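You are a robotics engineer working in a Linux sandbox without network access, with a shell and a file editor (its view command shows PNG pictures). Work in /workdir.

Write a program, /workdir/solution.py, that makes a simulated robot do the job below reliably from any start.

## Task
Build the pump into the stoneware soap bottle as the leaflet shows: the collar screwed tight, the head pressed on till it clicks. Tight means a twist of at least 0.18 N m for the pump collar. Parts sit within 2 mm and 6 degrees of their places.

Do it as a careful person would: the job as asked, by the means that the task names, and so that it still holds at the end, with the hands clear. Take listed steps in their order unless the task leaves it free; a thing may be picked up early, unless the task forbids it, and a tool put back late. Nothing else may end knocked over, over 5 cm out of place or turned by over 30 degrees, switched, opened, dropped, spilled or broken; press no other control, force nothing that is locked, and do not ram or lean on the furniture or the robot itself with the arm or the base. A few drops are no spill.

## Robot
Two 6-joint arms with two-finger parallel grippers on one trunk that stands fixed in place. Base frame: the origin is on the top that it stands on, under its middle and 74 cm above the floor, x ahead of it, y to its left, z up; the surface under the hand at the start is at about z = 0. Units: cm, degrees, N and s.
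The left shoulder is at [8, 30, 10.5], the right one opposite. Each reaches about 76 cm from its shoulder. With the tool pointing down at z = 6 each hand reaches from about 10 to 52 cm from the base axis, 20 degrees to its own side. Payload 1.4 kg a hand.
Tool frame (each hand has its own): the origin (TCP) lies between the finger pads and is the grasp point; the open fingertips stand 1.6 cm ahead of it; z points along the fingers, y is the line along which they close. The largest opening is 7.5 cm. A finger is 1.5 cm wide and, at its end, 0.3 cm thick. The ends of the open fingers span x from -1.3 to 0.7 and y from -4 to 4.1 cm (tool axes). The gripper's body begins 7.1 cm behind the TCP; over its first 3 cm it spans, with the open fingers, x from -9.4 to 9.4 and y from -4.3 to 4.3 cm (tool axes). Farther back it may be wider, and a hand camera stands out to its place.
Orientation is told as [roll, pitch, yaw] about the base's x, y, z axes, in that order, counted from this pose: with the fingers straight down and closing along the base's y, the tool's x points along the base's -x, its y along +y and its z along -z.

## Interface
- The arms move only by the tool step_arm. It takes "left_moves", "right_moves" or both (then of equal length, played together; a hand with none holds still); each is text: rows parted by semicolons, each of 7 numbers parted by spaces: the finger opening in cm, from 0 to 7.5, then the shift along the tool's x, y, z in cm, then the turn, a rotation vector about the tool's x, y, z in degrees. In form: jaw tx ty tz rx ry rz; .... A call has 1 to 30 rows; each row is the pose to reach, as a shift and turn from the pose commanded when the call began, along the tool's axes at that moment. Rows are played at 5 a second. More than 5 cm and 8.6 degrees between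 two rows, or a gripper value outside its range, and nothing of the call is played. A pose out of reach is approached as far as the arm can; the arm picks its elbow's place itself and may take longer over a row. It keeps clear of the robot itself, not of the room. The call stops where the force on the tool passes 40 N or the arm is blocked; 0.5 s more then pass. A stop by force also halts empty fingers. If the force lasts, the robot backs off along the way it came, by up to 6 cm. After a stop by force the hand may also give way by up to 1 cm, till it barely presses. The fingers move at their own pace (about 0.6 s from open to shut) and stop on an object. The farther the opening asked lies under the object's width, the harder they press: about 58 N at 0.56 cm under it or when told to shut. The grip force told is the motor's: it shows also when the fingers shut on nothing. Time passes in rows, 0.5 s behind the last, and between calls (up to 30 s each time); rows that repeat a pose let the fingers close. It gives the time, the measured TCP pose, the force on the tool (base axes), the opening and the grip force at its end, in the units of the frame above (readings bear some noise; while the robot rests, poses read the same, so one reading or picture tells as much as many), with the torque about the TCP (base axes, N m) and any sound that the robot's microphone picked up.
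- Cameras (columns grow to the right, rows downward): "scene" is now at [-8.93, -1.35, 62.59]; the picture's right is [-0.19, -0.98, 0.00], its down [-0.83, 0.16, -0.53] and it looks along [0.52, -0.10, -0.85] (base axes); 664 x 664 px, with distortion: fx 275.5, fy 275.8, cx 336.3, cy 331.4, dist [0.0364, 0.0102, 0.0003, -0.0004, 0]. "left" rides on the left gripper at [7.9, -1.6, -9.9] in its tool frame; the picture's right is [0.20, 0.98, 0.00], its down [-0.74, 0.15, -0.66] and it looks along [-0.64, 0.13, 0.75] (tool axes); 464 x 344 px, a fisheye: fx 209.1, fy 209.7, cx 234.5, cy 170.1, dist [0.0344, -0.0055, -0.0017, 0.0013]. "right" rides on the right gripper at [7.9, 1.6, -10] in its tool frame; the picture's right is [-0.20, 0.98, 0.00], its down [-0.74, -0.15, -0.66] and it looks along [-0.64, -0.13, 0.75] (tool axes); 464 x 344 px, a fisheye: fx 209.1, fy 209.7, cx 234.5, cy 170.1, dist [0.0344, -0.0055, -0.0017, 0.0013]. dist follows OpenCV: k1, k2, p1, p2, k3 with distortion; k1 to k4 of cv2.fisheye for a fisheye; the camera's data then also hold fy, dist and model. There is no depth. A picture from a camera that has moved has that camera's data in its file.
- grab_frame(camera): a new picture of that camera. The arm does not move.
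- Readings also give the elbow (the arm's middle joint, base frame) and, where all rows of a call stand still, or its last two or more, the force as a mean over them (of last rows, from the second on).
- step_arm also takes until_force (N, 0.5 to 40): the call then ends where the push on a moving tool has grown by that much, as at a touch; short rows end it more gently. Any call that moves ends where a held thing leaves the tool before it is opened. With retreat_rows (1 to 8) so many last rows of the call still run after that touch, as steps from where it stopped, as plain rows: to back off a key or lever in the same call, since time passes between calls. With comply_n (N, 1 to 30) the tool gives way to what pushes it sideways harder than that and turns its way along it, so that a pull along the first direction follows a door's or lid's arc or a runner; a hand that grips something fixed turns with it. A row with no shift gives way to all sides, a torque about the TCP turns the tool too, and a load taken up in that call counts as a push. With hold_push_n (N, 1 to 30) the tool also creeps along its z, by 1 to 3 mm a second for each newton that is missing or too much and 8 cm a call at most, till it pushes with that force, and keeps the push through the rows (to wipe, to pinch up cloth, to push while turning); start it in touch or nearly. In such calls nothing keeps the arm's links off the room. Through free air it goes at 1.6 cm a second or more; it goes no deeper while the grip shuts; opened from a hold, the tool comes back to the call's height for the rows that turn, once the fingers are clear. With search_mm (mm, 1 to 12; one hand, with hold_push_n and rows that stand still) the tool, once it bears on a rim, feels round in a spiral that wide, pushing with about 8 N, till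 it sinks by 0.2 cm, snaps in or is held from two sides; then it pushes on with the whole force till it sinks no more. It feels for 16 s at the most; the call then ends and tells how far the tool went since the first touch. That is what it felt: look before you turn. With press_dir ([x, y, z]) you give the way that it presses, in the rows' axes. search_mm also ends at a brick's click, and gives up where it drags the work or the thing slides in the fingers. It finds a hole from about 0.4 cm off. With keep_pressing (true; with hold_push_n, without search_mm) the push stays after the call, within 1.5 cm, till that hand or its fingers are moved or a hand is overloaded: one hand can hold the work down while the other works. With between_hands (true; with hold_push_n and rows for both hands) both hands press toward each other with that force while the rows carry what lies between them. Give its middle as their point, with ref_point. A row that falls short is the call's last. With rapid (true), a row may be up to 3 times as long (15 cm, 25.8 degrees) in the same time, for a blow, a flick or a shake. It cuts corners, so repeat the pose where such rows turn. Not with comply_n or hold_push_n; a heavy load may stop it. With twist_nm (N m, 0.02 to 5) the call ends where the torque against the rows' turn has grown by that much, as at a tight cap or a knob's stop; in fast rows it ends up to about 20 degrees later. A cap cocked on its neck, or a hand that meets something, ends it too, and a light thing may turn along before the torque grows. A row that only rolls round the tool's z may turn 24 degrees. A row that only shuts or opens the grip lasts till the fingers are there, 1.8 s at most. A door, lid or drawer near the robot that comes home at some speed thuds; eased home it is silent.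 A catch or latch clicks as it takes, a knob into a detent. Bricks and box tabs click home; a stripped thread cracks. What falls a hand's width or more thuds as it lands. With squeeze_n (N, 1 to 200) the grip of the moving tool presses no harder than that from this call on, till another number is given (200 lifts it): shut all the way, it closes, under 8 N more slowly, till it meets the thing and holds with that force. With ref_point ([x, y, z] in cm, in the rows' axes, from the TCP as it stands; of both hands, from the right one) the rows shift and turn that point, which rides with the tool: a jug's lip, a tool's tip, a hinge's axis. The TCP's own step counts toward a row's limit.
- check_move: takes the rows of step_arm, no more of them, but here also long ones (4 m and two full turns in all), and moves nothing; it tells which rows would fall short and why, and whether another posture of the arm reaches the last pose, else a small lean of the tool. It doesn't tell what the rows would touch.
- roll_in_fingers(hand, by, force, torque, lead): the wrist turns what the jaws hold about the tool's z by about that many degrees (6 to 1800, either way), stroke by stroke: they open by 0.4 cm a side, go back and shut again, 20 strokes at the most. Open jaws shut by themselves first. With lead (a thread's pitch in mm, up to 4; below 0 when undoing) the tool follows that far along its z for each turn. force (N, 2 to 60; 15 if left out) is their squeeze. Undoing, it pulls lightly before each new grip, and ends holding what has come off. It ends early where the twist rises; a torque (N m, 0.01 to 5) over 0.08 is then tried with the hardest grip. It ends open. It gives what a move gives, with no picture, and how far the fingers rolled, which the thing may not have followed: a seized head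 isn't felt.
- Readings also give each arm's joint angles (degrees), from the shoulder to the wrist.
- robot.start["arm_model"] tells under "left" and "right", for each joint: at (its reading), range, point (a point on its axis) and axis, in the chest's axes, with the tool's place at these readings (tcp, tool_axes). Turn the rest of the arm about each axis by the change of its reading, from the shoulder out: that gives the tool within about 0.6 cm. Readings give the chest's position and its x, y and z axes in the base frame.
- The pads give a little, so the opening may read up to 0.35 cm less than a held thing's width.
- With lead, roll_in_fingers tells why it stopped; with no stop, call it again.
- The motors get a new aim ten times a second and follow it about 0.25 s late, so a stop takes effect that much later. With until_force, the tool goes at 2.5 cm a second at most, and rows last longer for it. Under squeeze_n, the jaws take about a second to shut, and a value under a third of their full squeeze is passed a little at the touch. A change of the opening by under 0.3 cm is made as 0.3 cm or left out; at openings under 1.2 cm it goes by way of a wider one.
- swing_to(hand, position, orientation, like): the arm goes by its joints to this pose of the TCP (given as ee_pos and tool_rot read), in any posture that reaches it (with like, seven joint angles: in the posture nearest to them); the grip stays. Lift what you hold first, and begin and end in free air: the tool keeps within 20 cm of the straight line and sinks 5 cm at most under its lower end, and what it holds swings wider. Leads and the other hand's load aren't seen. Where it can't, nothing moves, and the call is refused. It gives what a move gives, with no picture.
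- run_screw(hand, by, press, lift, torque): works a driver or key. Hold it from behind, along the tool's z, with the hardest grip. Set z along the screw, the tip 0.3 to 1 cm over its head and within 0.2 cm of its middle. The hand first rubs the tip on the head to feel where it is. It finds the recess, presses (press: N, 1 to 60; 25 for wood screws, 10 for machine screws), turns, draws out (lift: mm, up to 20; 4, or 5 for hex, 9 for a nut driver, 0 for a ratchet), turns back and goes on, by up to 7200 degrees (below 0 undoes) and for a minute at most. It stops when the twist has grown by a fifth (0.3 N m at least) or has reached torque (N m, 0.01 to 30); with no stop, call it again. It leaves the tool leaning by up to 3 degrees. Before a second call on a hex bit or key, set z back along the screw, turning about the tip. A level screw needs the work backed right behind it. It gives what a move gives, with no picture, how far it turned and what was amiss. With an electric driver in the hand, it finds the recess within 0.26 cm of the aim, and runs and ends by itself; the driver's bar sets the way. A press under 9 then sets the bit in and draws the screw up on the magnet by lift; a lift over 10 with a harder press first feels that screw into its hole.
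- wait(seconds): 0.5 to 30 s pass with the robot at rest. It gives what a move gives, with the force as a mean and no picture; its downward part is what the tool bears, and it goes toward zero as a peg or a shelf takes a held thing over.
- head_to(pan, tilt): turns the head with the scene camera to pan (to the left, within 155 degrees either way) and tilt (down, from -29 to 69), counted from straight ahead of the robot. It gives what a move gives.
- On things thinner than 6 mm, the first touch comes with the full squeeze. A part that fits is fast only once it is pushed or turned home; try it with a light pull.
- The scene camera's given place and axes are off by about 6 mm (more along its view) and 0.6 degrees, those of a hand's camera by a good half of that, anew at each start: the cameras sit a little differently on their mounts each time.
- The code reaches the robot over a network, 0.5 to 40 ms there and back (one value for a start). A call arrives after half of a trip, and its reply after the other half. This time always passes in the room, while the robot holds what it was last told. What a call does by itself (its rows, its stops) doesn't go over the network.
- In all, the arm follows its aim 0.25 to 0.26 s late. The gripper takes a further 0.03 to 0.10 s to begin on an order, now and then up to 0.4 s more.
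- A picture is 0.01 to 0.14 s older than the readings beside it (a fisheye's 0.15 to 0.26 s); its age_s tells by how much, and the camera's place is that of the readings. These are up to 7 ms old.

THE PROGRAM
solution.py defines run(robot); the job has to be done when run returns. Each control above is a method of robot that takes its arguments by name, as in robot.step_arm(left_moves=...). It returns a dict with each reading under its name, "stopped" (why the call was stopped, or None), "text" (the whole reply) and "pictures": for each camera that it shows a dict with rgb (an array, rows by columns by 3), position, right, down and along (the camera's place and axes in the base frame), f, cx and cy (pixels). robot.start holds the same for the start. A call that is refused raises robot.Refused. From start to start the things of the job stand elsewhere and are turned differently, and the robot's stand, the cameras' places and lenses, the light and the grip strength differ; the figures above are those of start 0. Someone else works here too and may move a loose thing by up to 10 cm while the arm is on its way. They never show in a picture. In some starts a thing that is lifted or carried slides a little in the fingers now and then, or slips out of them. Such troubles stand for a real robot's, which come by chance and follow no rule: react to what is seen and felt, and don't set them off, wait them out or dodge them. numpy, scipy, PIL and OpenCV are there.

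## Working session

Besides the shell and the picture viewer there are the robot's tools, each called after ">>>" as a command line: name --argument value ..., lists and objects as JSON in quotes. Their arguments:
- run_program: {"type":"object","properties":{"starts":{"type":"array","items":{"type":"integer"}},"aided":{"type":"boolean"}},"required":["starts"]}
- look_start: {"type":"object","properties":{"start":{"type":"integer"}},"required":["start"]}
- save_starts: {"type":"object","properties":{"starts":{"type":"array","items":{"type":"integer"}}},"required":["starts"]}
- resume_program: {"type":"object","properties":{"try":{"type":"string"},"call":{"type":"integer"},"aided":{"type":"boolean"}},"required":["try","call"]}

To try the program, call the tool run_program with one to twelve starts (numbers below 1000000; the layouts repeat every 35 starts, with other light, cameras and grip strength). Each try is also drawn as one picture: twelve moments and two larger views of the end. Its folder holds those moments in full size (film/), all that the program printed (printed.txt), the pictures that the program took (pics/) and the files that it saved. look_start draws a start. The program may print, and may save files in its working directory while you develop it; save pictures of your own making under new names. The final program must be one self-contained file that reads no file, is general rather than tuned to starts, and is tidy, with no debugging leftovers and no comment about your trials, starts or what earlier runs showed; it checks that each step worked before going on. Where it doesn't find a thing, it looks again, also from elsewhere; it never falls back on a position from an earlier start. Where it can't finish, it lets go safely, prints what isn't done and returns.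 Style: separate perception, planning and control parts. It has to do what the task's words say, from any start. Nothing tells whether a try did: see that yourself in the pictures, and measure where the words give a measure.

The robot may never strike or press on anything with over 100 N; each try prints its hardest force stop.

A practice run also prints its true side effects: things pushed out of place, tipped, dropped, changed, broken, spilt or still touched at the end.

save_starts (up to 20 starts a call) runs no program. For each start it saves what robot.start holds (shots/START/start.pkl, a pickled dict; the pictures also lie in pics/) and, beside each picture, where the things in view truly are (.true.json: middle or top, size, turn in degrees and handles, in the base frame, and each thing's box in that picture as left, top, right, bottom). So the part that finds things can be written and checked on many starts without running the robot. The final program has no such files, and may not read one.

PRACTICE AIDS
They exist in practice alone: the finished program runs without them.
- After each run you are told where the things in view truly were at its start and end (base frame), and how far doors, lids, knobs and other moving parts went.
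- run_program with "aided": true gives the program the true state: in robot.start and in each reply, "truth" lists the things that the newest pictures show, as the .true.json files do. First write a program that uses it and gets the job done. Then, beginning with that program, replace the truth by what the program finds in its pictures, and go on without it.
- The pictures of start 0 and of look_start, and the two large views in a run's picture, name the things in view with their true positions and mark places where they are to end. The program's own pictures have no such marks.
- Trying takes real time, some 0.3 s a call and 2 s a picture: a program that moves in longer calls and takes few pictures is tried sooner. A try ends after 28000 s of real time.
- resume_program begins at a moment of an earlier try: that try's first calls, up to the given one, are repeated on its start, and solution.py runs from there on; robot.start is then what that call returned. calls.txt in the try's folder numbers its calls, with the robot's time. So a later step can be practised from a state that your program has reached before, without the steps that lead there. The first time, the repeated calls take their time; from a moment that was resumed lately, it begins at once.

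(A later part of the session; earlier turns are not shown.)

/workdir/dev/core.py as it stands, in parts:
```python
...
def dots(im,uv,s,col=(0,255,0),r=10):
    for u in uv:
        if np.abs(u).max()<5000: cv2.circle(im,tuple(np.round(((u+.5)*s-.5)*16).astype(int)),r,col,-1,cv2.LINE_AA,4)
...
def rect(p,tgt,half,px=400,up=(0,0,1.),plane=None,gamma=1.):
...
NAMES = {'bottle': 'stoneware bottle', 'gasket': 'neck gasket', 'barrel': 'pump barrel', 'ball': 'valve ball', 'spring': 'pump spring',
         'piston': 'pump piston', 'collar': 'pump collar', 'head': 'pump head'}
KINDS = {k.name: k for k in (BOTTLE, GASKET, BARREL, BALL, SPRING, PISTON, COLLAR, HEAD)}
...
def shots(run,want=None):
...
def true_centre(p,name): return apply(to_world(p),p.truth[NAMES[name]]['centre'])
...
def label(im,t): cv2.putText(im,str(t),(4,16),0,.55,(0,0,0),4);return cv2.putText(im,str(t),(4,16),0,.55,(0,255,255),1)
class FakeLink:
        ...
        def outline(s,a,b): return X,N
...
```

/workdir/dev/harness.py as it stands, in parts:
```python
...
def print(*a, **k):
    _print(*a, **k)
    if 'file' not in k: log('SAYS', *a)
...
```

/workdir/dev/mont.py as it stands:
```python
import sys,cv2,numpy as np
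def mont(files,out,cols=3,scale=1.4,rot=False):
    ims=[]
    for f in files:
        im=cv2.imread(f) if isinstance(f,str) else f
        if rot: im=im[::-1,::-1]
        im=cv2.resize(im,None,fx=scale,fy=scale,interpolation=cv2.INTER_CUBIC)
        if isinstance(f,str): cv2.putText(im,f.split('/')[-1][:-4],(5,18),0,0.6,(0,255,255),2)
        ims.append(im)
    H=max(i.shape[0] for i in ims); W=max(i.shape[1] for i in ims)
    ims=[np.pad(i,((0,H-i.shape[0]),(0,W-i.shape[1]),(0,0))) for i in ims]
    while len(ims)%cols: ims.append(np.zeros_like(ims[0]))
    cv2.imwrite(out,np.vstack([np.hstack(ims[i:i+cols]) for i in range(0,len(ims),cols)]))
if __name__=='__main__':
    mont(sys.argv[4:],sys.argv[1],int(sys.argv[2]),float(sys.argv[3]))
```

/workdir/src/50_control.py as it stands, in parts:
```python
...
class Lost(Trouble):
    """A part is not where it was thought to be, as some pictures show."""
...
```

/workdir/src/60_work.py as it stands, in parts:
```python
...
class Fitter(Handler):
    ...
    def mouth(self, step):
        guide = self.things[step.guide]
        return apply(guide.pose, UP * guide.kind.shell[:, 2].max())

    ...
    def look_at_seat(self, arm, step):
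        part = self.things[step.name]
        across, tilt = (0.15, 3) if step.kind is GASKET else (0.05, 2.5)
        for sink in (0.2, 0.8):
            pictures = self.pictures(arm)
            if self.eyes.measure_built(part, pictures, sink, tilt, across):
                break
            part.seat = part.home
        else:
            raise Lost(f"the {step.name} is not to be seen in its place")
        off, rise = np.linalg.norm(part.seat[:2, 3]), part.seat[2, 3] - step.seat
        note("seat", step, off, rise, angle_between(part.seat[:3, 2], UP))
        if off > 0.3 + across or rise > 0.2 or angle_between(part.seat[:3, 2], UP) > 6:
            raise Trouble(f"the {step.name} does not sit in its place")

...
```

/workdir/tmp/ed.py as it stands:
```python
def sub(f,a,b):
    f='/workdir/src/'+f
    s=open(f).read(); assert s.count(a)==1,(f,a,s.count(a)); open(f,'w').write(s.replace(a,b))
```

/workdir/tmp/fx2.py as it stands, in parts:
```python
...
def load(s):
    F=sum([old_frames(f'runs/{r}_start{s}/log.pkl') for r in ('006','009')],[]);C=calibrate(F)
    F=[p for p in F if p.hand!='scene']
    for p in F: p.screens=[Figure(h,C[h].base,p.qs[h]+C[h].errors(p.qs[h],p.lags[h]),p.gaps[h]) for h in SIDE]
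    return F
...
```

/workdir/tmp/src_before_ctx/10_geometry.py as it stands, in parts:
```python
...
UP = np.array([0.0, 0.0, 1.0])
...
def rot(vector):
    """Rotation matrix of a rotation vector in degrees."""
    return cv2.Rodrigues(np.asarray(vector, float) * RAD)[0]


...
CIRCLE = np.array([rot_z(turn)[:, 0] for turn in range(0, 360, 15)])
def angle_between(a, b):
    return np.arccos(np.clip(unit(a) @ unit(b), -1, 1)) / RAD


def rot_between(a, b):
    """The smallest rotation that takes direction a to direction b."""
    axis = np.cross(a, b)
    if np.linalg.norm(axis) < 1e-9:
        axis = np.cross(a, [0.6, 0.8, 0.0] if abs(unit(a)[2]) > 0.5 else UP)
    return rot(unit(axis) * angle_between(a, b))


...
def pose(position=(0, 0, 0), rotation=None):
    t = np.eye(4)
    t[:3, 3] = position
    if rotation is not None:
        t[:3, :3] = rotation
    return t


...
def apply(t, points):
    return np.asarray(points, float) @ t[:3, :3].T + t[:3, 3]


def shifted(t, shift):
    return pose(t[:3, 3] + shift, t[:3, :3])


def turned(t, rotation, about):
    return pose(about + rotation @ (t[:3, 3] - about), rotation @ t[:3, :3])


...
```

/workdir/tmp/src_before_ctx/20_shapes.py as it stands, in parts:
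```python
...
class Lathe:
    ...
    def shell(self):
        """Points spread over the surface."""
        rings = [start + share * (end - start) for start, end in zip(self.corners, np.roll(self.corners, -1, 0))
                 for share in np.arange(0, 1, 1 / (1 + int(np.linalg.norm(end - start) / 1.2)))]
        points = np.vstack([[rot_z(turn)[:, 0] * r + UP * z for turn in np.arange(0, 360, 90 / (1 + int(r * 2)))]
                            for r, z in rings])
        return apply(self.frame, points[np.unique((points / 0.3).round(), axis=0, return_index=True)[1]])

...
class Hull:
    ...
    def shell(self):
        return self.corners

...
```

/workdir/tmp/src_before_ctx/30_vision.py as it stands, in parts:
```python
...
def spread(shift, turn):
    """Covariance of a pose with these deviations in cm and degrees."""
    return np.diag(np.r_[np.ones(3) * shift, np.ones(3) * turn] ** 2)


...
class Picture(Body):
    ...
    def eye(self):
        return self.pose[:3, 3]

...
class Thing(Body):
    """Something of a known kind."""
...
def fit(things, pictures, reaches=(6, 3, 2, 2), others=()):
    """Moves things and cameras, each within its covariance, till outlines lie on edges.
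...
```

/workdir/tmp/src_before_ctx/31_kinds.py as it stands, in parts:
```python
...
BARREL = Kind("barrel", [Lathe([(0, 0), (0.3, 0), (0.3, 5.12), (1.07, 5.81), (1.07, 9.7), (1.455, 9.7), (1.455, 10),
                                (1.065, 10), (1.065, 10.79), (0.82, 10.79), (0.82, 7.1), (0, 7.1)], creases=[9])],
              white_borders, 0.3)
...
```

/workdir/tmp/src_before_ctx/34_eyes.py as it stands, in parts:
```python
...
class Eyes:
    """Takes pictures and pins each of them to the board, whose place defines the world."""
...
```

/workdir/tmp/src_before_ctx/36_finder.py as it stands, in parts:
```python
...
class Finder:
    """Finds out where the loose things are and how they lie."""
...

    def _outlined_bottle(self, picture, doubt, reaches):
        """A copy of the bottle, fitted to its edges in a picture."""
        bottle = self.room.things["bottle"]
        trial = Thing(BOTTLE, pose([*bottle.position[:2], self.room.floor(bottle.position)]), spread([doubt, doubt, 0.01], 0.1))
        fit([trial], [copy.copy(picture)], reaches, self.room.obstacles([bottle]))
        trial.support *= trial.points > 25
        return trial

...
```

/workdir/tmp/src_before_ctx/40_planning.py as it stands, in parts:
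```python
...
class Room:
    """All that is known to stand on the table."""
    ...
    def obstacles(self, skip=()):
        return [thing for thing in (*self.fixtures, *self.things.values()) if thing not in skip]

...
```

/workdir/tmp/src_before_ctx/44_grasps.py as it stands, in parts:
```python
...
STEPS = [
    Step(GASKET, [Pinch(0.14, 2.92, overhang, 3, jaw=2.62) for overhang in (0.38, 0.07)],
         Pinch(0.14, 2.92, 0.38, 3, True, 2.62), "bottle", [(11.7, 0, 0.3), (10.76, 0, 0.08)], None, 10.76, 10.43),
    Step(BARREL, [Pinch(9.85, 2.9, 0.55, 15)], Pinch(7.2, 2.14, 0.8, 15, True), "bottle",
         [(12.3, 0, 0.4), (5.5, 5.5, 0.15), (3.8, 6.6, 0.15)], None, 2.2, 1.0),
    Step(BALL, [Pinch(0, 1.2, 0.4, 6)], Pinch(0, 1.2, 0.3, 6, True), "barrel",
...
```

```bash
cd /workdir; cat tmp/v1.py; cat tmp/h1.py; cat dev/core.py | head -60
```

```text
import sys; sys.path.insert(0,'/workdir/dev')
from core import *
ims=fitview(sys.argv[1],[int(k) for k in sys.argv[3:]],half=float(sys.argv[2]),px=420)
cv2.imwrite('tmp/o.png',mont(ims,4) if 0 else np.vstack([np.hstack((ims+[ims[0]*0]*3)[i:i+4] if len(ims)>2 else ims) for i in range(0,len(ims),4)]))
import sys; sys.path.insert(0,'/workdir/dev')
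from core import *
import core
name=sys.argv[1];k=KINDS[name];ims=[]
def note(what,*a):
    if what=='rival' and os.environ.get('V'): print('      score %.2f fit %.2f t%.0f -> t%.0f support %.2f'%(a[1].score,a[1].fit,angle_between(a[1].pose[:3,2],UP),angle_between(a[2].axis,UP),a[2].support))
core.note=note
for spec in sys.argv[2:]:
    r,ks=spec.split(':');ks=[int(x) for x in ks.split(',')]
    A=shots(r,lambda i,s:i in ks or s['camera']=='scene' and i<4);sc=A[0];P=[[p for p in A if p.index==i][0] for i in ks]
    L=FakeLink(A[0]);E=Eyes(L);room=E.room=Room(A[0].board);F=Finder(E);F.find_leaflet(sc)
    room.things['bottle']=Thing(BOTTLE,pose(true_centre(P[0],'bottle')-[0,0,5.2]))
    c=true_centre(P[0],name);t=Thing(k,pose(c-k.middle+[.2,-.2,0]));t.pose=shifted(t.pose,-UP*F._hover(k,t.pose));room.things[name]=t
    for n in range(1,len(P)+1):
        t0=time.time();sure=F.confirm(t,P[:n])
        print(spec,n,'sure',sure,'t%.0f true %d'%(angle_between(t.axis,UP),P[0].truth[NAMES[name]]['tilt']),'support %.2f'%t.support,'err',apply(t.pose,k.middle)-c,'%.1fs'%(time.time()-t0))
    for p in P[:2]:
        im,to=rect(p,c,3.3,260);X,N=t.outline(p)
        if len(X):dots(im,to(X),1,(0,0,255),12)
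        ims.append(label(im,spec[4:]))
ims+=[ims[0]*0]*(-len(ims)%6)
cv2.imwrite('tmp/o.png',np.vstack([np.hstack(ims[i:i+6]) for i in range(0,len(ims),6)]))
import glob,pickle,sys,time,os
for f in sorted(glob.glob('/workdir/src/*.py')): exec(compile(open(f).read(),f,'exec'))
np.set_printoptions(precision=2,suppress=True,linewidth=200)
sys.path.insert(0,'/workdir/dev')
from mont import mont
from scipy.spatial.transform import Rotation as _Rot
def old_frames(path):
    L=pickle.load(open(path,'rb'));out=[];T={}
    for n,kw,d in L:
        for t in d.get('truth',[]): T[t['name']]=t
        if n=='grab_frame':
            h=kw['camera'];p=Picture(d['pictures'][h]);p.hand=h;p.truth=dict(T);p.tag=d.get('tag');s=d['state']
            p.qs={a:backward(a,pose(s[a+'_ee_pos'],_Rot.from_euler('xyz',s[a+'_tool_rot'],degrees=True).as_matrix()@TOOL_DOWN)) for a in SIDE}
            p.lags={a:backward(a,pose(*d['cmd'][a]))-p.qs[a] for a in SIDE};p.gaps={a:s[a+'_finger_gap'] for a in SIDE}
            out.append(p)
    return out
def true_board(T):
    B=T['blue work board'];return Thing(BOARD,pose([*B['centre'][:2],0],rot_z(B['yaw']+90)),spread(0,0))
def dots(im,uv,s,col=(0,255,0),r=10):
    for u in uv:
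        if np.abs(u).max()<5000: cv2.circle(im,tuple(np.round(((u+.5)*s-.5)*16).astype(int)),r,col,-1,cv2.LINE_AA,4)
def big(p,s,gamma=1.): return cv2.resize((255*(p.rgb[...,::-1]/255)**gamma).astype(np.uint8),None,fx=s,fy=s,interpolation=cv2.INTER_CUBIC)
def rect(p,tgt,half,px=400,up=(0,0,1.),plane=None,gamma=1.):
    d=unit(np.array(tgt)-p.eye)
    if plane is None: r=unit(np.cross(d,up));u=np.cross(r,d)
    else: r,u=map(np.array,plane)
    s=(np.arange(px)+.5)/px*2-1
    uv=p.project(tgt+half*(s[None,:,None]*r-s[:,None,None]*u)).astype(np.float32)
    im=cv2.remap((255*(p.rgb[...,::-1]/255)**gamma).astype(np.uint8),uv[...,0],uv[...,1],cv2.INTER_CUBIC)
    n=np.cross(r,u)
    def to(X):
        v=X-p.eye;Y=p.eye+v*(((tgt-p.eye)@n)/(v@n))[:,None]-tgt
        return (np.stack([Y@r,-Y@u],1)/half+1)/2*px-.5
    return im,to
NAMES = {'bottle': 'stoneware bottle', 'gasket': 'neck gasket', 'barrel': 'pump barrel', 'ball': 'valve ball', 'spring': 'pump spring',
         'piston': 'pump piston', 'collar': 'pump collar', 'head': 'pump head'}
KINDS = {k.name: k for k in (BOTTLE, GASKET, BARREL, BALL, SPRING, PISTON, COLLAR, HEAD)}
def rundir(r):
    return r if '/' in str(r) else sorted(glob.glob('/workdir/runs/%s'%r) or glob.glob('/workdir/runs/%s*'%r))[-1]
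def shots(run,want=None):
    out=[]
    for i,s in enumerate(pickle.load(open(rundir(run)+'/shots.pkl','rb'))):
        if want and not want(i,s): continue
        d=dict(s['data'],rgb=cv2.imdecode(s['png'],1)[...,::-1]);p=Picture(d);p.raw=d;p.given=p.pose;p.pose,p.cov=s['pose'],s['cov'];p.s=s;p.camera=s['camera'];p.tag=s['tag'];p.index=i
        p.screens=[Figure(h,a['base'],a['angles'],a['gap']) for h,a in s['arms'].items()]
        if p.camera!='scene': p.tool=p.pose@inverse(s['arms'][p.camera]['mount'])
        p.board=Thing(BOARD,s['board'],spread(0,0));p.truth=s['truth'];out.append(p)
    return out
def to_world(p):
    B=p.truth['blue work board'];return p.board.pose@inverse(pose([*B['centre'][:2],0],rot_z(B['yaw']+90)))
def true_centre(p,name): return apply(to_world(p),p.truth[NAMES[name]]['centre'])
def edges_drawn(p,things,s=2,reach=2,gamma=.9):
    im=big(p,s,gamma)
    for t in things:
        X,N=t.outline(p,[o for o in things if o is not t and o.kind.opaque]);off,cl=find_edges(p,t.kind,X,N,reach);uv=p.project(X);ok=(abs(off)<.9)&(cl>.3)
        dots(im,uv[ok],s,(0,255,0),16);dots(im,uv[~ok&(cl>.3)],s,(0,0,255),16);dots(im,uv[cl<=.3],s,(0,255,255),12)
    return im
def label(im,t): cv2.putText(im,str(t),(4,16),0,.55,(0,0,0),4);return cv2.putText(im,str(t),(4,16),0,.55,(0,255,255),1)
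class FakeLink:
    def __init__(s,p):
```

```bash
cd /workdir; sed -n 60,104p dev/core.py; grep -n "CIRCLE =" src/*.py; python3 - <<'E'
import sys; sys.path.insert(0,'tmp')
from ed import sub
sub('36_finder.py','''    def _outlined_bottle(self''','''    def askew(self, part, height, mouth, pictures):
        """The pose of a part that has stuck at a slant at a mouth, its origin about so high over that; or None."""
        upright, best = pose(mouth + UP * height, part.pose[:3, :3]), None
        for tilt, way in itertools.product((15, 30, 45), CIRCLE[::3]):
            trial = Thing(part.kind, turned(upright, rot(way * tilt), mouth), spread(0.25, 7))
            fit([trial], [copy.copy(picture) for picture in pictures], (10, 4, 2), self.room.obstacles([part]))
            if trial.points > 60 and (best is None or trial.support > best.support):
                best = trial
        note("askew", best and best.support)
        return best.pose if best and best.support > 0.5 else None

    def _outlined_bottle(self''')
E
cat > tmp/a1.py <<'E'
import sys; sys.path.insert(0,'/workdir/dev')
from core import *
import core
ims=[]
def note(what,*a):
    if what=='askew': print('   support',a)
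core.note=note
for spec in sys.argv[1:]:
    r,name,ks=spec.split(':');ks=[int(x) for x in ks.split(',')];k=KINDS[name];step=[s for s in STEPS if s.name==name][0]
    P=shots(r,lambda i,s:i in ks)
    L=FakeLink(P[0]);E=Eyes(L);room=E.room=Room(P[0].board);F=Finder(E)
    for n in P[0].s['built']:
        if n!=name: room.things[n]=Thing(KINDS[n],P[0].s['things'][n])
    g=room.things[step.guide];mouth=apply(g.pose,UP*g.kind.shell[:,2].max())
    t=Thing(k,P[0].s['things'].get(name,np.eye(4)));t.pose=pose(t.position,rot_between(t.axis,UP)@t.pose[:3,:3]);room.things[name]=t
    t0=time.time();at=F.askew(t,-.3*bool(step.rim),mouth,P)
    print(spec,None if at is None else ('t%.0f'%angle_between(at[:3,2],UP),apply(at,k.middle)-true_centre(P[0],name)),'true t',P[0].truth[NAMES[name]]['tilt'],'%.1fs'%(time.time()-t0))
    for p in P[:2]:
        im,to=rect(p,mouth+UP*.5,3.8,300)
        if at is not None:
            t.pose=at;X,N=t.outline(p,room.obstacles([t]))
            if len(X):dots(im,to(X),1,(0,0,255),12)
        ims.append(label(im,spec[4:]))
ims+=[ims[0]*0]*(-len(ims)%4)
cv2.imwrite('tmp/o.png',np.vstack([np.hstack(ims[i:i+4]) for i in range(0,len(ims),4)]))
E
python3 tmp/a1.py 023_start33:head:249,250 023_start33:head:211
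```

```text
    def __init__(s,p):
        d={}
        for h in SIDE:
            q=p.s['arms'][h]['reading'];t=forward(h,q);k=SIDE[h]
            d.update({h+'_joint angles':np.array([-k*q[0],q[1],0,q[2]+90,q[3],k*q[4]+90,-k*q[5]]),h+'_ee_pos':t[:3,3],h+'_tool_rot':_Rot.from_matrix(t[:3,:3]@TOOL_DOWN).as_euler('xyz',degrees=True),h+'_finger_gap':7.5,h+'_contact_force':[0]*3,h+'_moment':[0]*3})
        s.arms={h:Arm(s,h,d) for h in SIDE}
def replay(P,verbose=False):
    L=FakeLink(P[0]);E=Eyes(L);E.room=Room(P[0].board);out=[];err={h:[] for h in SIDE}
    if 'bottle' in P[0].s['things']: E.room.things['bottle']=Thing(BOTTLE,P[0].s['things']['bottle'])
    for p in P:
        for h,a in L.arms.items():
            d=p.s['arms'][h];a.reading=d['reading'];a.command=d['reading']+d['lag'];a.gap=d['gap'];a.update()
        if p.camera!='scene': a=L.arms[p.camera];e,cov=a.calibration.camera(a.reading,a.lag)
        q=E.develop(p.camera,p.raw);q.s=p.s;q.tag=p.tag;q.index=p.index;q.board=p.board;q.truth=p.truth;q.raw=p.raw;out.append(q)
        if p.camera!='scene':
            if p.tag in('start','rest'):E.learn_fingers(q)
            d=difference(q.pose,e);err[p.camera].append(d)
            if verbose: print(p.index,p.camera,p.tag,d,np.sqrt(np.diag(cov)),E.room.board.points,'%.2f'%E.room.board.support)
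    return out,L,err
def fitview(run,ks,half=3.2,px=380,at=None):
    F=pickle.load(open(rundir(run)+'/trace.pkl','rb'))['fits'];out=[]
    for k in ks:
        f=F[k];P={p.index:p for p in shots(run,lambda i,s:i in [j for j,_ in f['pictures']])}
        T=[Thing(KINDS[n],t,c) for n,t,c in f['things']]
        for j,at_ in f['pictures']:
            p=P[j];p.pose=at_;b=[t for t in T if t.kind is BOTTLE]
            c=apply(b[0].pose,[0,0,float(os.environ.get("Z",11.2))]) if b else apply(T[0].pose,T[0].kind.middle)
            im,to=rect(p,c,half,px,gamma=.8)
            for t,col in zip(T,[(0,0,255),(0,255,0),(255,0,255),(255,255,0)]):
                X,N=t.outline(p,[o for o in T if o is not t and o.kind.opaque])
                if len(X):dots(im,to(X),1,col,12)
            out.append(label(im,'#%d %s %.0fcm'%(k,p.camera,np.linalg.norm(p.eye-c))))
    return out

def find_edges(p,kind,X,N,reach):
    class T:
        def outline(s,a,b): return X,N
        def carriers(s): return []
    t=T();t.kind=kind
    return Edges(t,p,reach).nearest(0,reach)
def edge_rates(picture, points, normals, origin):
    scale = picture.focal[0] / np.linalg.norm(points - picture.eye, axis=1, keepdims=True)
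    return np.hstack([normals, np.cross(points - origin, normals) * RAD]) * scale

GASKET_SEAT,BALL_SEAT=map(np.array,PEG_SEATS.values())
src/10_geometry.py:57:CIRCLE = np.array([rot_z(turn)[:, 0] for turn in range(0, 360, 15)])
   support (np.float64(0.6804123711340206),)
023_start33:head:249,250 ('t30', array([ 0.13, -0.16, -0.1 ])) true t 29 2.3s
   support (np.float64(0.07142857142857142),)
023_start33:head:211 None true t 71 1.2s
```

```bash
cd /workdir; python3 - <<'E'
import sys; sys.path.insert(0,'tmp')
from ed import sub
sub('36_finder.py','''    def askew(self, part, height, mouth, pictures):
        """The pose of a part that has stuck at a slant at a mouth, its origin about so high over that; or None."""
        upright, best = pose(mouth + UP * height, part.pose[:3, :3]), None
''','''    def askew(self, part, upright, mouth, pictures):
        """The pose of a part that has tipped about a mouth from this upright pose, and stuck there; or None."""
        best = None
''')
sub('60_work.py','''        else:
            raise Lost(f"the {step.name} is not to be seen in its place")
''','''        else:
            entering = shifted(part.pose, UP * (step.rim[0] - step.seat - 0.3 if step.rim else 0.3))
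            at = self.finder.askew(part, entering, self.mouth(step), pictures)
            if at is None:
                raise Lost(f"the {step.name} is not to be seen in its place")
            part.pose = at
            part.home = part.seat
''')
E
sed -i 's/at=F.askew(t,-.3\*bool(step.rim),mouth,P)/at=F.askew(t,pose(room.things["bottle"].position+UP*(step.rim[0]-.3 if step.rim else step.seat+.3),t.pose[:3,:3]),mouth,P)/' tmp/a1.py
python3 - <<'E' > tmp/specs
import pickle,glob
for r in ('023_start22','021_start12','021_start3'):
    F=pickle.load(open('/workdir/runs/%s/trace.pkl'%r,'rb'))['fits'];S=pickle.load(open('/workdir/runs/%s/shots.pkl'%r,'rb'));seen=set()
    for f in F:
        i=f['pictures'][0][0];tag=S[i]['tag']
        if len(f['pictures'])==1 and f['things'][0][0]=='bottle' and tag in('gasket','barrel','piston','collar','head') and tag not in seen and tag not in S[i]['built']:
            seen.add(tag);print('%s:%s:%d'%(r,tag,i))
E
python3 tmp/a1.py $(cat tmp/specs) 023_start33:head:251,252 | paste - - | cut -c1-150
```

```text
   support (np.float64(0.3563218390804598),)	023_start22:gasket:32 None true t 8 1.2s
   support (np.float64(0.5),)	023_start22:barrel:53 None true t 96 1.1s
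   support (np.float64(0.03571428571428571),)	023_start22:piston:121 None true t 1 1.2s
   support (np.float64(0.13559322033898305),)	023_start22:collar:145 None true t 0 1.1s
   support (None,)	023_start22:head:203 None true t 180 0.2s
   support (np.float64(0.3106796116504854),)	021_start12:gasket:32 None true t 8 1.1s
   support (np.float64(0.42962962962962964),)	021_start12:barrel:53 None true t 90 1.1s
   support (np.float64(0.0),)	021_start12:piston:125 None true t 1 0.8s
   support (np.float64(0.1342281879194631),)	021_start12:collar:144 None true t 0 1.2s
   support (np.float64(0.17482517482517482),)	021_start12:head:207 None true t 1 1.5s
   support (np.float64(0.40229885057471265),)	021_start3:gasket:31 None true t 7 0.8s
   support (np.float64(0.29906542056074764),)	021_start3:barrel:51 None true t 91 1.1s
   support (np.float64(0.0),)	021_start3:piston:114 None true t 1 1.1s
   support (np.float64(0.09090909090909091),)	021_start3:collar:135 None true t 23 1.0s
   support (None,)	021_start3:head:218 None true t 179 0.2s
   support (np.float64(0.6836734693877551),)	023_start33:head:251,252 ('t30', array([ 0.13, -0.18, -0.1 ])) true t 29 2.4s
```

```bash
cd /workdir; python3 - <<'E'
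import sys; sys.path.insert(0,'tmp')
from ed import sub
sub('36_finder.py','best.support > 0.5 else','best.support > 0.55 else')
sub('60_work.py','''            at = self.finder.askew(part, entering, self.mouth(step), pictures)
''','''            at = None if step.kind is BARREL else self.finder.askew(part, entering, self.mouth(step), pictures)
''')
E
sh dev/build.sh dev/harness.py
```

```text
(no output)
```

>>> run_program --starts '[33,21,48,16,18,54,23,24,66,34]' --aided true

```text
start 33: the program ran to its end; ended at 1020 s after 622 calls; force stops 0; side effects: none; picture: runs/024_start33/film.png
truly, at the start (base frame, cm): stoneware bottle middle [35.4, 2.7, 6.4], turned -164.0 degrees; neck gasket middle [21.7, 9.5, 2.3], turned -92.0 degrees; pump barrel middle [25.5, 19.2, 2.3], turned 154.0 degrees; valve ball middle [20.8, -6.0, 2.9], turned -92.0 degrees; pump spring middle [15.6, 8.7, 2.3], turned 43.0 degrees; pump piston middle [31.8, 10.4, 3.0], turned -96.0 degrees; pump collar middle [37.8, -18.3, 2.7], turned -38.0 degrees; pump head middle [18.8, -22.9, 0.8], turned -14.0 degrees; blue work board middle [27.0, 1.9, 2.4], turned -92.0 degrees; soap pump leaflet middle [58.1, 1.4, 13.3], turned -91.0 degrees; salts carton middle [49.5, 60.5, 1.0], turned -175.0 degrees; nail brush middle [61.0, 60.5, 1.1], turned 170.0 degrees; lavender soap middle [49.0, 68.5, 1.1], turned 175.0 degrees
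truly, at the end (base frame, cm): stoneware bottle middle [35.5, 2.9, 6.4], turned -171.0 degrees; pump piston middle [35.5, 3.0, 13.4], turned -120.0 degrees; pump collar middle [35.5, 2.9, 11.9], turned -26.0 degrees; pump head middle [36.7, 4.0, 15.3], turned 131.0 degrees; blue work board middle [27.0, 1.9, 2.4], turned -92.0 degrees; salts carton middle [49.5, 60.5, 1.0], turned -175.0 degrees; upper deck middle [13.5, 70.0, 1.0], turned -90.0 degrees; soap pump leaflet middle [58.1, 1.4, 13.3], turned -91.0 degrees
The pump is built.

start 21: the program ran to its end; ended at 1401 s after 1025 calls; force stops 0; side effects: none; picture: runs/024_start21/film.png
truly, at the start (base frame, cm): stoneware bottle middle [35.8, -5.2, 6.4], turned 74.0 degrees; neck gasket middle [26.7, 6.4, 2.3], turned -90.0 degrees; pump barrel middle [44.1, -6.9, 2.2], turned -48.0 degrees; valve ball middle [26.2, -9.1, 2.9], turned -90.0 degrees; pump spring middle [45.3, 0.1, 2.3], turned 113.0 degrees; pump piston middle [32.3, 7.6, 3.0], turned 157.0 degrees; pump collar middle [45.4, -15.8, 2.7], turned 178.0 degrees; pump head middle [16.4, -16.2, 1.4], turned -87.0 degrees; salts carton middle [54.5, 55.5, 1.0], turned -175.0 degrees; blue work board middle [32.2, -1.2, 2.4], turned -90.0 degrees; soap pump leaflet middle [65.2, -7.8, 13.3], turned -89.0 degrees; lavender soap middle [54.0, 63.5, 1.1], turned 175.0 degrees; nail brush middle [66.0, 55.5, 1.1], turned 170.0 degrees; gift box leaflet middle [35.1, 70.0, 13.3], turned 90.0 degrees; upper deck middle [18.5, 65.0, 1.0], turned -90.0 degrees; boat funnel middle [9.5, 58.5, 2.2], turned -90.0 degrees
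truly, at the end (base frame, cm): stoneware bottle middle [34.7, -4.5, 6.4], turned 53.0 degrees; pump piston middle [34.7, -4.5, 13.4], turned 86.0 degrees; pump collar middle [34.7, -4.5, 11.9], turned 180.0 degrees; pump head middle [36.2, -4.2, 15.3], turned 104.0 degrees; blue work board middle [32.2, -1.1, 2.4], turned -90.0 degrees; upper deck middle [18.5, 65.0, 1.0], turned -90.0 degrees; gift box leaflet middle [35.1, 70.0, 13.3], turned 90.0 degrees; salts carton middle [54.5, 55.5, 1.0], turned -175.0 degrees
the spring does not go in
there is no place to put the spring
the spring can't be passed to the other hand
The pump is built.

start 48: the program ran to its end; ended at 1067 s after 714 calls; force stops 0; side effects: none; picture: runs/024_start48/film.png
truly, at the start (base frame, cm): stoneware bottle middle [34.5, 2.9, 6.4], turned 141.0 degrees; neck gasket middle [26.9, 14.7, 2.3], turned -89.0 degrees; pump barrel middle [42.8, 17.1, 2.2], turned -15.0 degrees; valve ball middle [26.6, -0.8, 2.9], turned -89.0 degrees; pump spring middle [39.6, 24.4, 2.3], turned -178.0 degrees; pump piston middle [38.4, 15.8, 3.0], turned -133.0 degrees; pump collar middle [17.2, 5.2, 2.2], turned 157.0 degrees; pump head middle [43.9, -7.9, 2.3], turned -144.0 degrees; blue work board middle [32.5, 7.3, 2.4], turned -89.0 degrees; soap pump leaflet middle [62.8, 0.2, 13.3], turned -101.0 degrees; salts carton middle [54.5, 65.5, 1.0], turned -175.0 degrees
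truly, at the end (base frame, cm): stoneware bottle middle [34.5, 2.9, 6.4], turned 135.0 degrees; pump piston middle [34.6, 2.9, 13.4], turned 134.0 degrees; pump collar middle [34.5, 2.9, 11.9], turned -22.0 degrees; pump head middle [35.9, 3.7, 15.3], turned 119.0 degrees; blue work board middle [32.5, 7.3, 2.4], turned -89.0 degrees
The pump is built.

start 16: the program ran to its end; ended at 1355 s after 827 calls; force stops 0; side effects: none; picture: runs/024_start16/film.png
truly, at the start (base frame, cm): stoneware bottle middle [40.8, -3.5, 6.4], turned 79.0 degrees; neck gasket middle [27.0, 7.1, 2.3], turned -92.0 degrees; pump barrel middle [27.9, 11.6, 2.2], turned 94.0 degrees; pump spring middle [48.2, -15.7, 1.1], turned -176.0 degrees; pump piston middle [36.8, 7.6, 3.0], turned -101.0 degrees; pump collar middle [22.7, -23.0, 1.8], turned -176.0 degrees; pump head middle [42.7, 11.7, 2.3], turned 27.0 degrees; salts carton middle [54.5, 55.5, 1.0], turned -175.0 degrees; blue work board middle [32.2, -0.6, 2.4], turned -92.0 degrees; soap pump leaflet middle [61.7, 3.8, 13.3], turned -89.0 degrees; lavender soap middle [54.0, 63.5, 1.1], turned 175.0 degrees; nail brush middle [66.0, 55.5, 1.1], turned 170.0 degrees; gift box leaflet middle [35.1, 70.0, 13.3], turned 90.0 degrees; upper deck middle [18.5, 65.0, 1.0], turned -90.0 degrees; boat funnel middle [9.5, 58.5, 2.2], turned -90.0 degrees; balm tin middle [65.5, 63.5, 1.0], turned 90.0 degrees
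truly, at the end (base frame, cm): stoneware bottle middle [40.6, -3.4, 6.4], turned 75.0 degrees; pump piston middle [40.6, -3.4, 13.4], turned -105.0 degrees; pump collar middle [40.6, -3.4, 11.9], turned -76.0 degrees; pump head middle [39.3, -4.1, 15.4], turned -61.0 degrees; blue work board middle [32.2, -0.6, 2.4], turned -92.0 degrees; upper deck middle [18.5, 65.0, 1.0], turned -90.0 degrees; gift box leaflet middle [35.1, 70.0, 13.3], turned 90.0 degrees; salts carton middle [54.5, 55.5, 1.0], turned -175.0 degrees
the collar slipped out of the fingers
no hand can get at the head
no hand can get at the head
no hand can get at the head
no hand can get at the head
no hand can get at the head
The pump is built.

start 18: the program ran to its end; ended at 1170 s after 759 calls; force stops 0; side effects: none; picture: runs/024_start18/film.png
truly, at the start (base frame, cm): stoneware bottle middle [38.1, -4.9, 6.4], turned 67.0 degrees; neck gasket middle [25.7, -1.3, 2.3], turned -84.0 degrees; pump barrel middle [46.2, -25.4, 2.2], turned -178.0 degrees; valve ball middle [26.7, -16.8, 2.9], turned -84.0 degrees; pump spring middle [29.0, 7.4, 2.3], turned 66.0 degrees; pump piston middle [30.5, -18.7, 3.0], turned 16.0 degrees; pump collar middle [21.0, -17.6, 2.7], turned -108.0 degrees; pump head middle [33.4, -28.3, 1.3], turned 128.0 degrees; blue work board middle [31.9, -8.2, 2.4], turned -84.0 degrees; salts carton middle [54.5, 50.5, 1.0], turned -175.0 degrees; soap pump leaflet middle [63.4, -13.5, 13.3], turned -87.0 degrees; lavender soap middle [54.0, 58.5, 1.1], turned 175.0 degrees; nail brush middle [66.0, 50.5, 1.1], turned 170.0 degrees; gift box leaflet middle [35.1, 65.0, 13.3], turned 90.0 degrees
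truly, at the end (base frame, cm): stoneware bottle middle [37.8, -5.0, 6.4], turned 66.0 degrees; pump piston middle [37.8, -5.0, 13.4], turned 18.0 degrees; pump collar middle [37.8, -5.0, 11.9], turned -73.0 degrees; pump head middle [39.4, -4.9, 15.3], turned 92.0 degrees; blue work board middle [31.9, -8.2, 2.4], turned -84.0 degrees; gift box leaflet middle [35.1, 65.0, 13.3], turned 90.0 degrees; salts carton middle [54.5, 50.5, 1.0], turned -175.0 degrees; soap pump leaflet middle [63.4, -13.5, 13.3], turned -87.0 degrees; lavender soap middle [54.0, 58.5, 1.1], turned 175.0 degrees
the head is not to be seen in its place
The pump is built.

start 54: the program ran to its end; ended at 899 s after 524 calls; force stops 0; side effects: none; picture: runs/024_start54/film.png
truly, at the start (base frame, cm): stoneware bottle middle [34.8, 3.8, 6.4], turned -102.0 degrees; neck gasket middle [27.6, 19.5, 2.3], turned -100.0 degrees; pump barrel middle [40.3, -2.4, 2.2], turned 32.0 degrees; valve ball middle [24.5, 4.3, 2.9], turned -100.0 degrees; pump spring middle [37.0, 25.3, 2.3], turned 136.0 degrees; pump piston middle [28.7, 0.6, 3.0], turned 105.0 degrees; pump collar middle [43.7, 12.0, 2.7], turned 126.0 degrees; pump head middle [20.4, 26.3, 1.3], turned 114.0 degrees; blue work board middle [31.8, 11.2, 2.4], turned -100.0 degrees; soap pump leaflet middle [64.0, 2.5, 13.3], turned -81.0 degrees; salts carton middle [54.5, 65.5, 1.0], turned -175.0 degrees
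truly, at the end (base frame, cm): stoneware bottle middle [34.8, 3.9, 6.4], turned -106.0 degrees; pump piston middle [34.8, 3.9, 13.4], turned -21.0 degrees; pump collar middle [34.8, 3.9, 11.9], turned 115.0 degrees; pump head middle [33.4, 3.1, 15.3], turned -61.0 degrees; blue work board middle [31.8, 11.2, 2.4], turned -100.0 degrees
no hand can get at the spring
The pump is built.

start 23: the program ran to its end; ended at 1128 s after 630 calls; force stops 0; side effects: none; picture: runs/024_start23/film.png
truly, at the start (base frame, cm): stoneware bottle middle [40.8, 10.2, 6.4], turned 60.0 degrees; neck gasket middle [27.8, 11.4, 2.3], turned -90.0 degrees; pump barrel middle [44.4, -6.5, 2.2], turned 28.0 degrees; valve ball middle [27.3, -4.1, 2.9], turned -90.0 degrees; pump spring middle [19.7, 15.5, 2.3], turned -170.0 degrees; pump piston middle [28.9, 0.0, 3.0], turned -118.0 degrees; pump collar middle [42.2, -19.1, 1.9], turned 4.0 degrees; pump head middle [33.6, -14.0, 2.3], turned 92.0 degrees; blue work board middle [33.3, 3.9, 2.4], turned -90.0 degrees; soap pump leaflet middle [62.9, 6.8, 13.3], turned -87.0 degrees; salts carton middle [54.5, 65.5, 1.0], turned -175.0 degrees
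truly, at the end (base frame, cm): stoneware bottle middle [40.8, 10.3, 6.4], turned 59.0 degrees; neck gasket middle [40.8, 10.2, 11.8], turned -174.0 degrees; pump barrel middle [40.8, 10.1, 7.6], turned 89.0 degrees; pump spring middle [36.3, 14.3, 1.9], turned -104.0 degrees; pump collar middle [42.2, -19.1, 1.9], turned 4.0 degrees; pump head middle [33.6, -13.9, 2.3], turned 92.0 degrees; blue work board middle [33.3, 3.9, 2.4], turned -90.0 degrees
the piston is not to be seen in its place
the piston is not to be seen in its place
the piston is not to be seen in its place
the piston is not to be seen in its place
the piston is not to be seen in its place
the piston is not to be seen in its place
the piston is not to be seen in its place
the piston is not to be seen in its place
the piston is not to be seen in its place
the piston is not to be seen in its place
the piston is not to be seen in its place
the piston is not to be seen in its place
the piston could not be fitted
Not done: piston, collar, head

start 24: the program ran to its end; ended at 1282 s after 779 calls; force stops 0; side effects: none; picture: runs/024_start24/film.png
truly, at the start (base frame, cm): stoneware bottle middle [36.7, 2.7, 6.4], turned -1.0 degrees; neck gasket middle [27.5, 4.5, 2.3], turned -90.0 degrees; pump barrel middle [11.7, -3.9, 1.0], turned 64.0 degrees; valve ball middle [27.0, -11.0, 2.9], turned -90.0 degrees; pump spring middle [34.4, 15.7, 2.3], turned 64.0 degrees; pump piston middle [33.1, -10.7, 3.0], turned -91.0 degrees; pump collar middle [26.3, -26.0, 1.8], turned 10.0 degrees; pump head middle [44.4, -5.9, 2.3], turned 75.0 degrees; blue work board middle [33.0, -3.0, 2.4], turned -90.0 degrees; salts carton middle [54.5, 55.5, 1.0], turned -175.0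 degrees; soap pump leaflet middle [63.3, 2.3, 13.3], turned -89.0 degrees; lavender soap middle [54.0, 63.5, 1.1], turned 175.0 degrees; nail brush middle [66.0, 55.5, 1.1], turned 170.0 degrees; gift box leaflet middle [35.1, 70.0, 13.3], turned 90.0 degrees; upper deck middle [18.5, 65.0, 1.0], turned -90.0 degrees; boat funnel middle [9.5, 58.5, 2.2], turned -90.0 degrees
truly, at the end (base frame, cm): stoneware bottle middle [24.0, -31.1, 5.2], turned -43.0 degrees; pump piston middle [24.0, -31.0, 12.2], turned 164.0 degrees; pump collar middle [24.0, -31.1, 10.7], turned 101.0 degrees; pump head middle [24.5, -32.5, 14.1], turned 17.0 degrees; blue work board middle [33.0, -3.0, 2.4], turned -90.0 degrees; upper deck middle [18.5, 65.0, 1.0], turned -90.0 degrees; gift box leaflet middle [35.1, 70.0, 13.3], turned 90.0 degrees; salts carton middle [54.5, 55.5, 1.0], turned -175.0 degrees
the barrel can't be brought over the bottle
no hand can get at the spring
the head does not click
the bottle has been moved
the bottle is not where it was
the bottle is not where it was
the bottle is not where it was
the bottle is not where it was
the bottle is not where it was
The pump is built.

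start 66: the program ran to its end; ended at 984 s after 619 calls; force stops 0; side effects: none; picture: runs/024_start66/film.png
truly, at the start (base frame, cm): stoneware bottle middle [40.4, -8.0, 6.4], turned -15.0 degrees; neck gasket middle [27.5, 4.5, 2.3], turned -90.0 degrees; pump barrel middle [26.3, 17.8, 1.5], turned -118.0 degrees; valve ball middle [27.0, -11.0, 2.9], turned -90.0 degrees; pump spring middle [42.5, 18.2, 1.1], turned 114.0 degrees; pump piston middle [33.6, -10.0, 3.0], turned 128.0 degrees; pump collar middle [20.4, -8.0, 2.7], turned 120.0 degrees; pump head middle [13.7, -18.8, 1.1], turned 31.0 degrees; blue work board middle [33.0, -3.0, 2.4], turned -90.0 degrees; salts carton middle [54.5, 55.5, 1.0], turned -175.0 degrees; soap pump leaflet middle [62.4, -1.2, 13.3], turned -89.0 degrees; lavender soap middle [54.0, 63.5, 1.1], turned 175.0 degrees; nail brush middle [66.0, 55.5, 1.1], turned 170.0 degrees; gift box leaflet middle [35.1, 70.0, 13.3], turned 90.0 degrees; upper deck middle [18.5, 65.0, 1.0], turned -90.0 degrees; balm tin middle [65.5, 63.5, 1.0], turned 90.0 degrees
truly, at the end (base frame, cm): stoneware bottle middle [40.5, -7.9, 6.4], turned -18.0 degrees; pump piston middle [40.5, -7.9, 13.4], turned 67.0 degrees; pump collar middle [40.5, -7.9, 11.9], turned 175.0 degrees; pump head middle [39.4, -9.1, 15.3], turned -45.0 degrees; blue work board middle [33.0, -3.0, 2.4], turned -90.0 degrees; upper deck middle [18.5, 65.0, 1.0], turned -90.0 degrees; salts carton middle [54.5, 55.5, 1.0], turned -175.0 degrees; gift box leaflet middle [35.1, 70.0, 13.3], turned 90.0 degrees
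The pump is built.

start 34: the program ran to its end; ended at 969 s after 587 calls; force stops 0; side effects: none; picture: runs/024_start34/film.png
truly, at the start (base frame, cm): stoneware bottle middle [36.3, 1.9, 6.4], turned 129.0 degrees; neck gasket middle [22.6, 13.5, 2.3], turned -89.0 degrees; pump barrel middle [16.6, 18.2, 2.2], turned -177.0 degrees; valve ball middle [22.5, -2.1, 2.9], turned -89.0 degrees; pump spring middle [17.1, -3.5, 2.3], turned 148.0 degrees; pump piston middle [24.0, 9.1, 3.0], turned -134.0 degrees; pump collar middle [13.0, 2.7, 2.1], turned 35.0 degrees; pump head middle [39.5, -12.3, 2.3], turned 25.0 degrees; soap pump leaflet middle [59.2, 13.3, 13.3], turned -82.0 degrees; blue work board middle [28.3, 6.1, 2.4], turned -89.0 degrees; salts carton middle [49.5, 65.5, 1.0], turned -175.0 degrees; nail brush middle [61.0, 65.5, 1.1], turned 170.0 degrees
truly, at the end (base frame, cm): stoneware bottle middle [36.3, 2.0, 6.4], turned 120.0 degrees; pump piston middle [36.4, 2.0, 13.4], turned 145.0 degrees; pump collar middle [36.3, 2.0, 11.9], turned 177.0 degrees; pump head middle [34.9, 1.6, 15.3], turned -76.0 degrees; blue work board middle [28.3, 6.1, 2.4], turned -89.0 degrees; soap pump leaflet middle [59.2, 13.3, 13.3], turned -82.0 degrees; salts carton middle [49.5, 65.5, 1.0], turned -175.0 degrees
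The pump is built.
```

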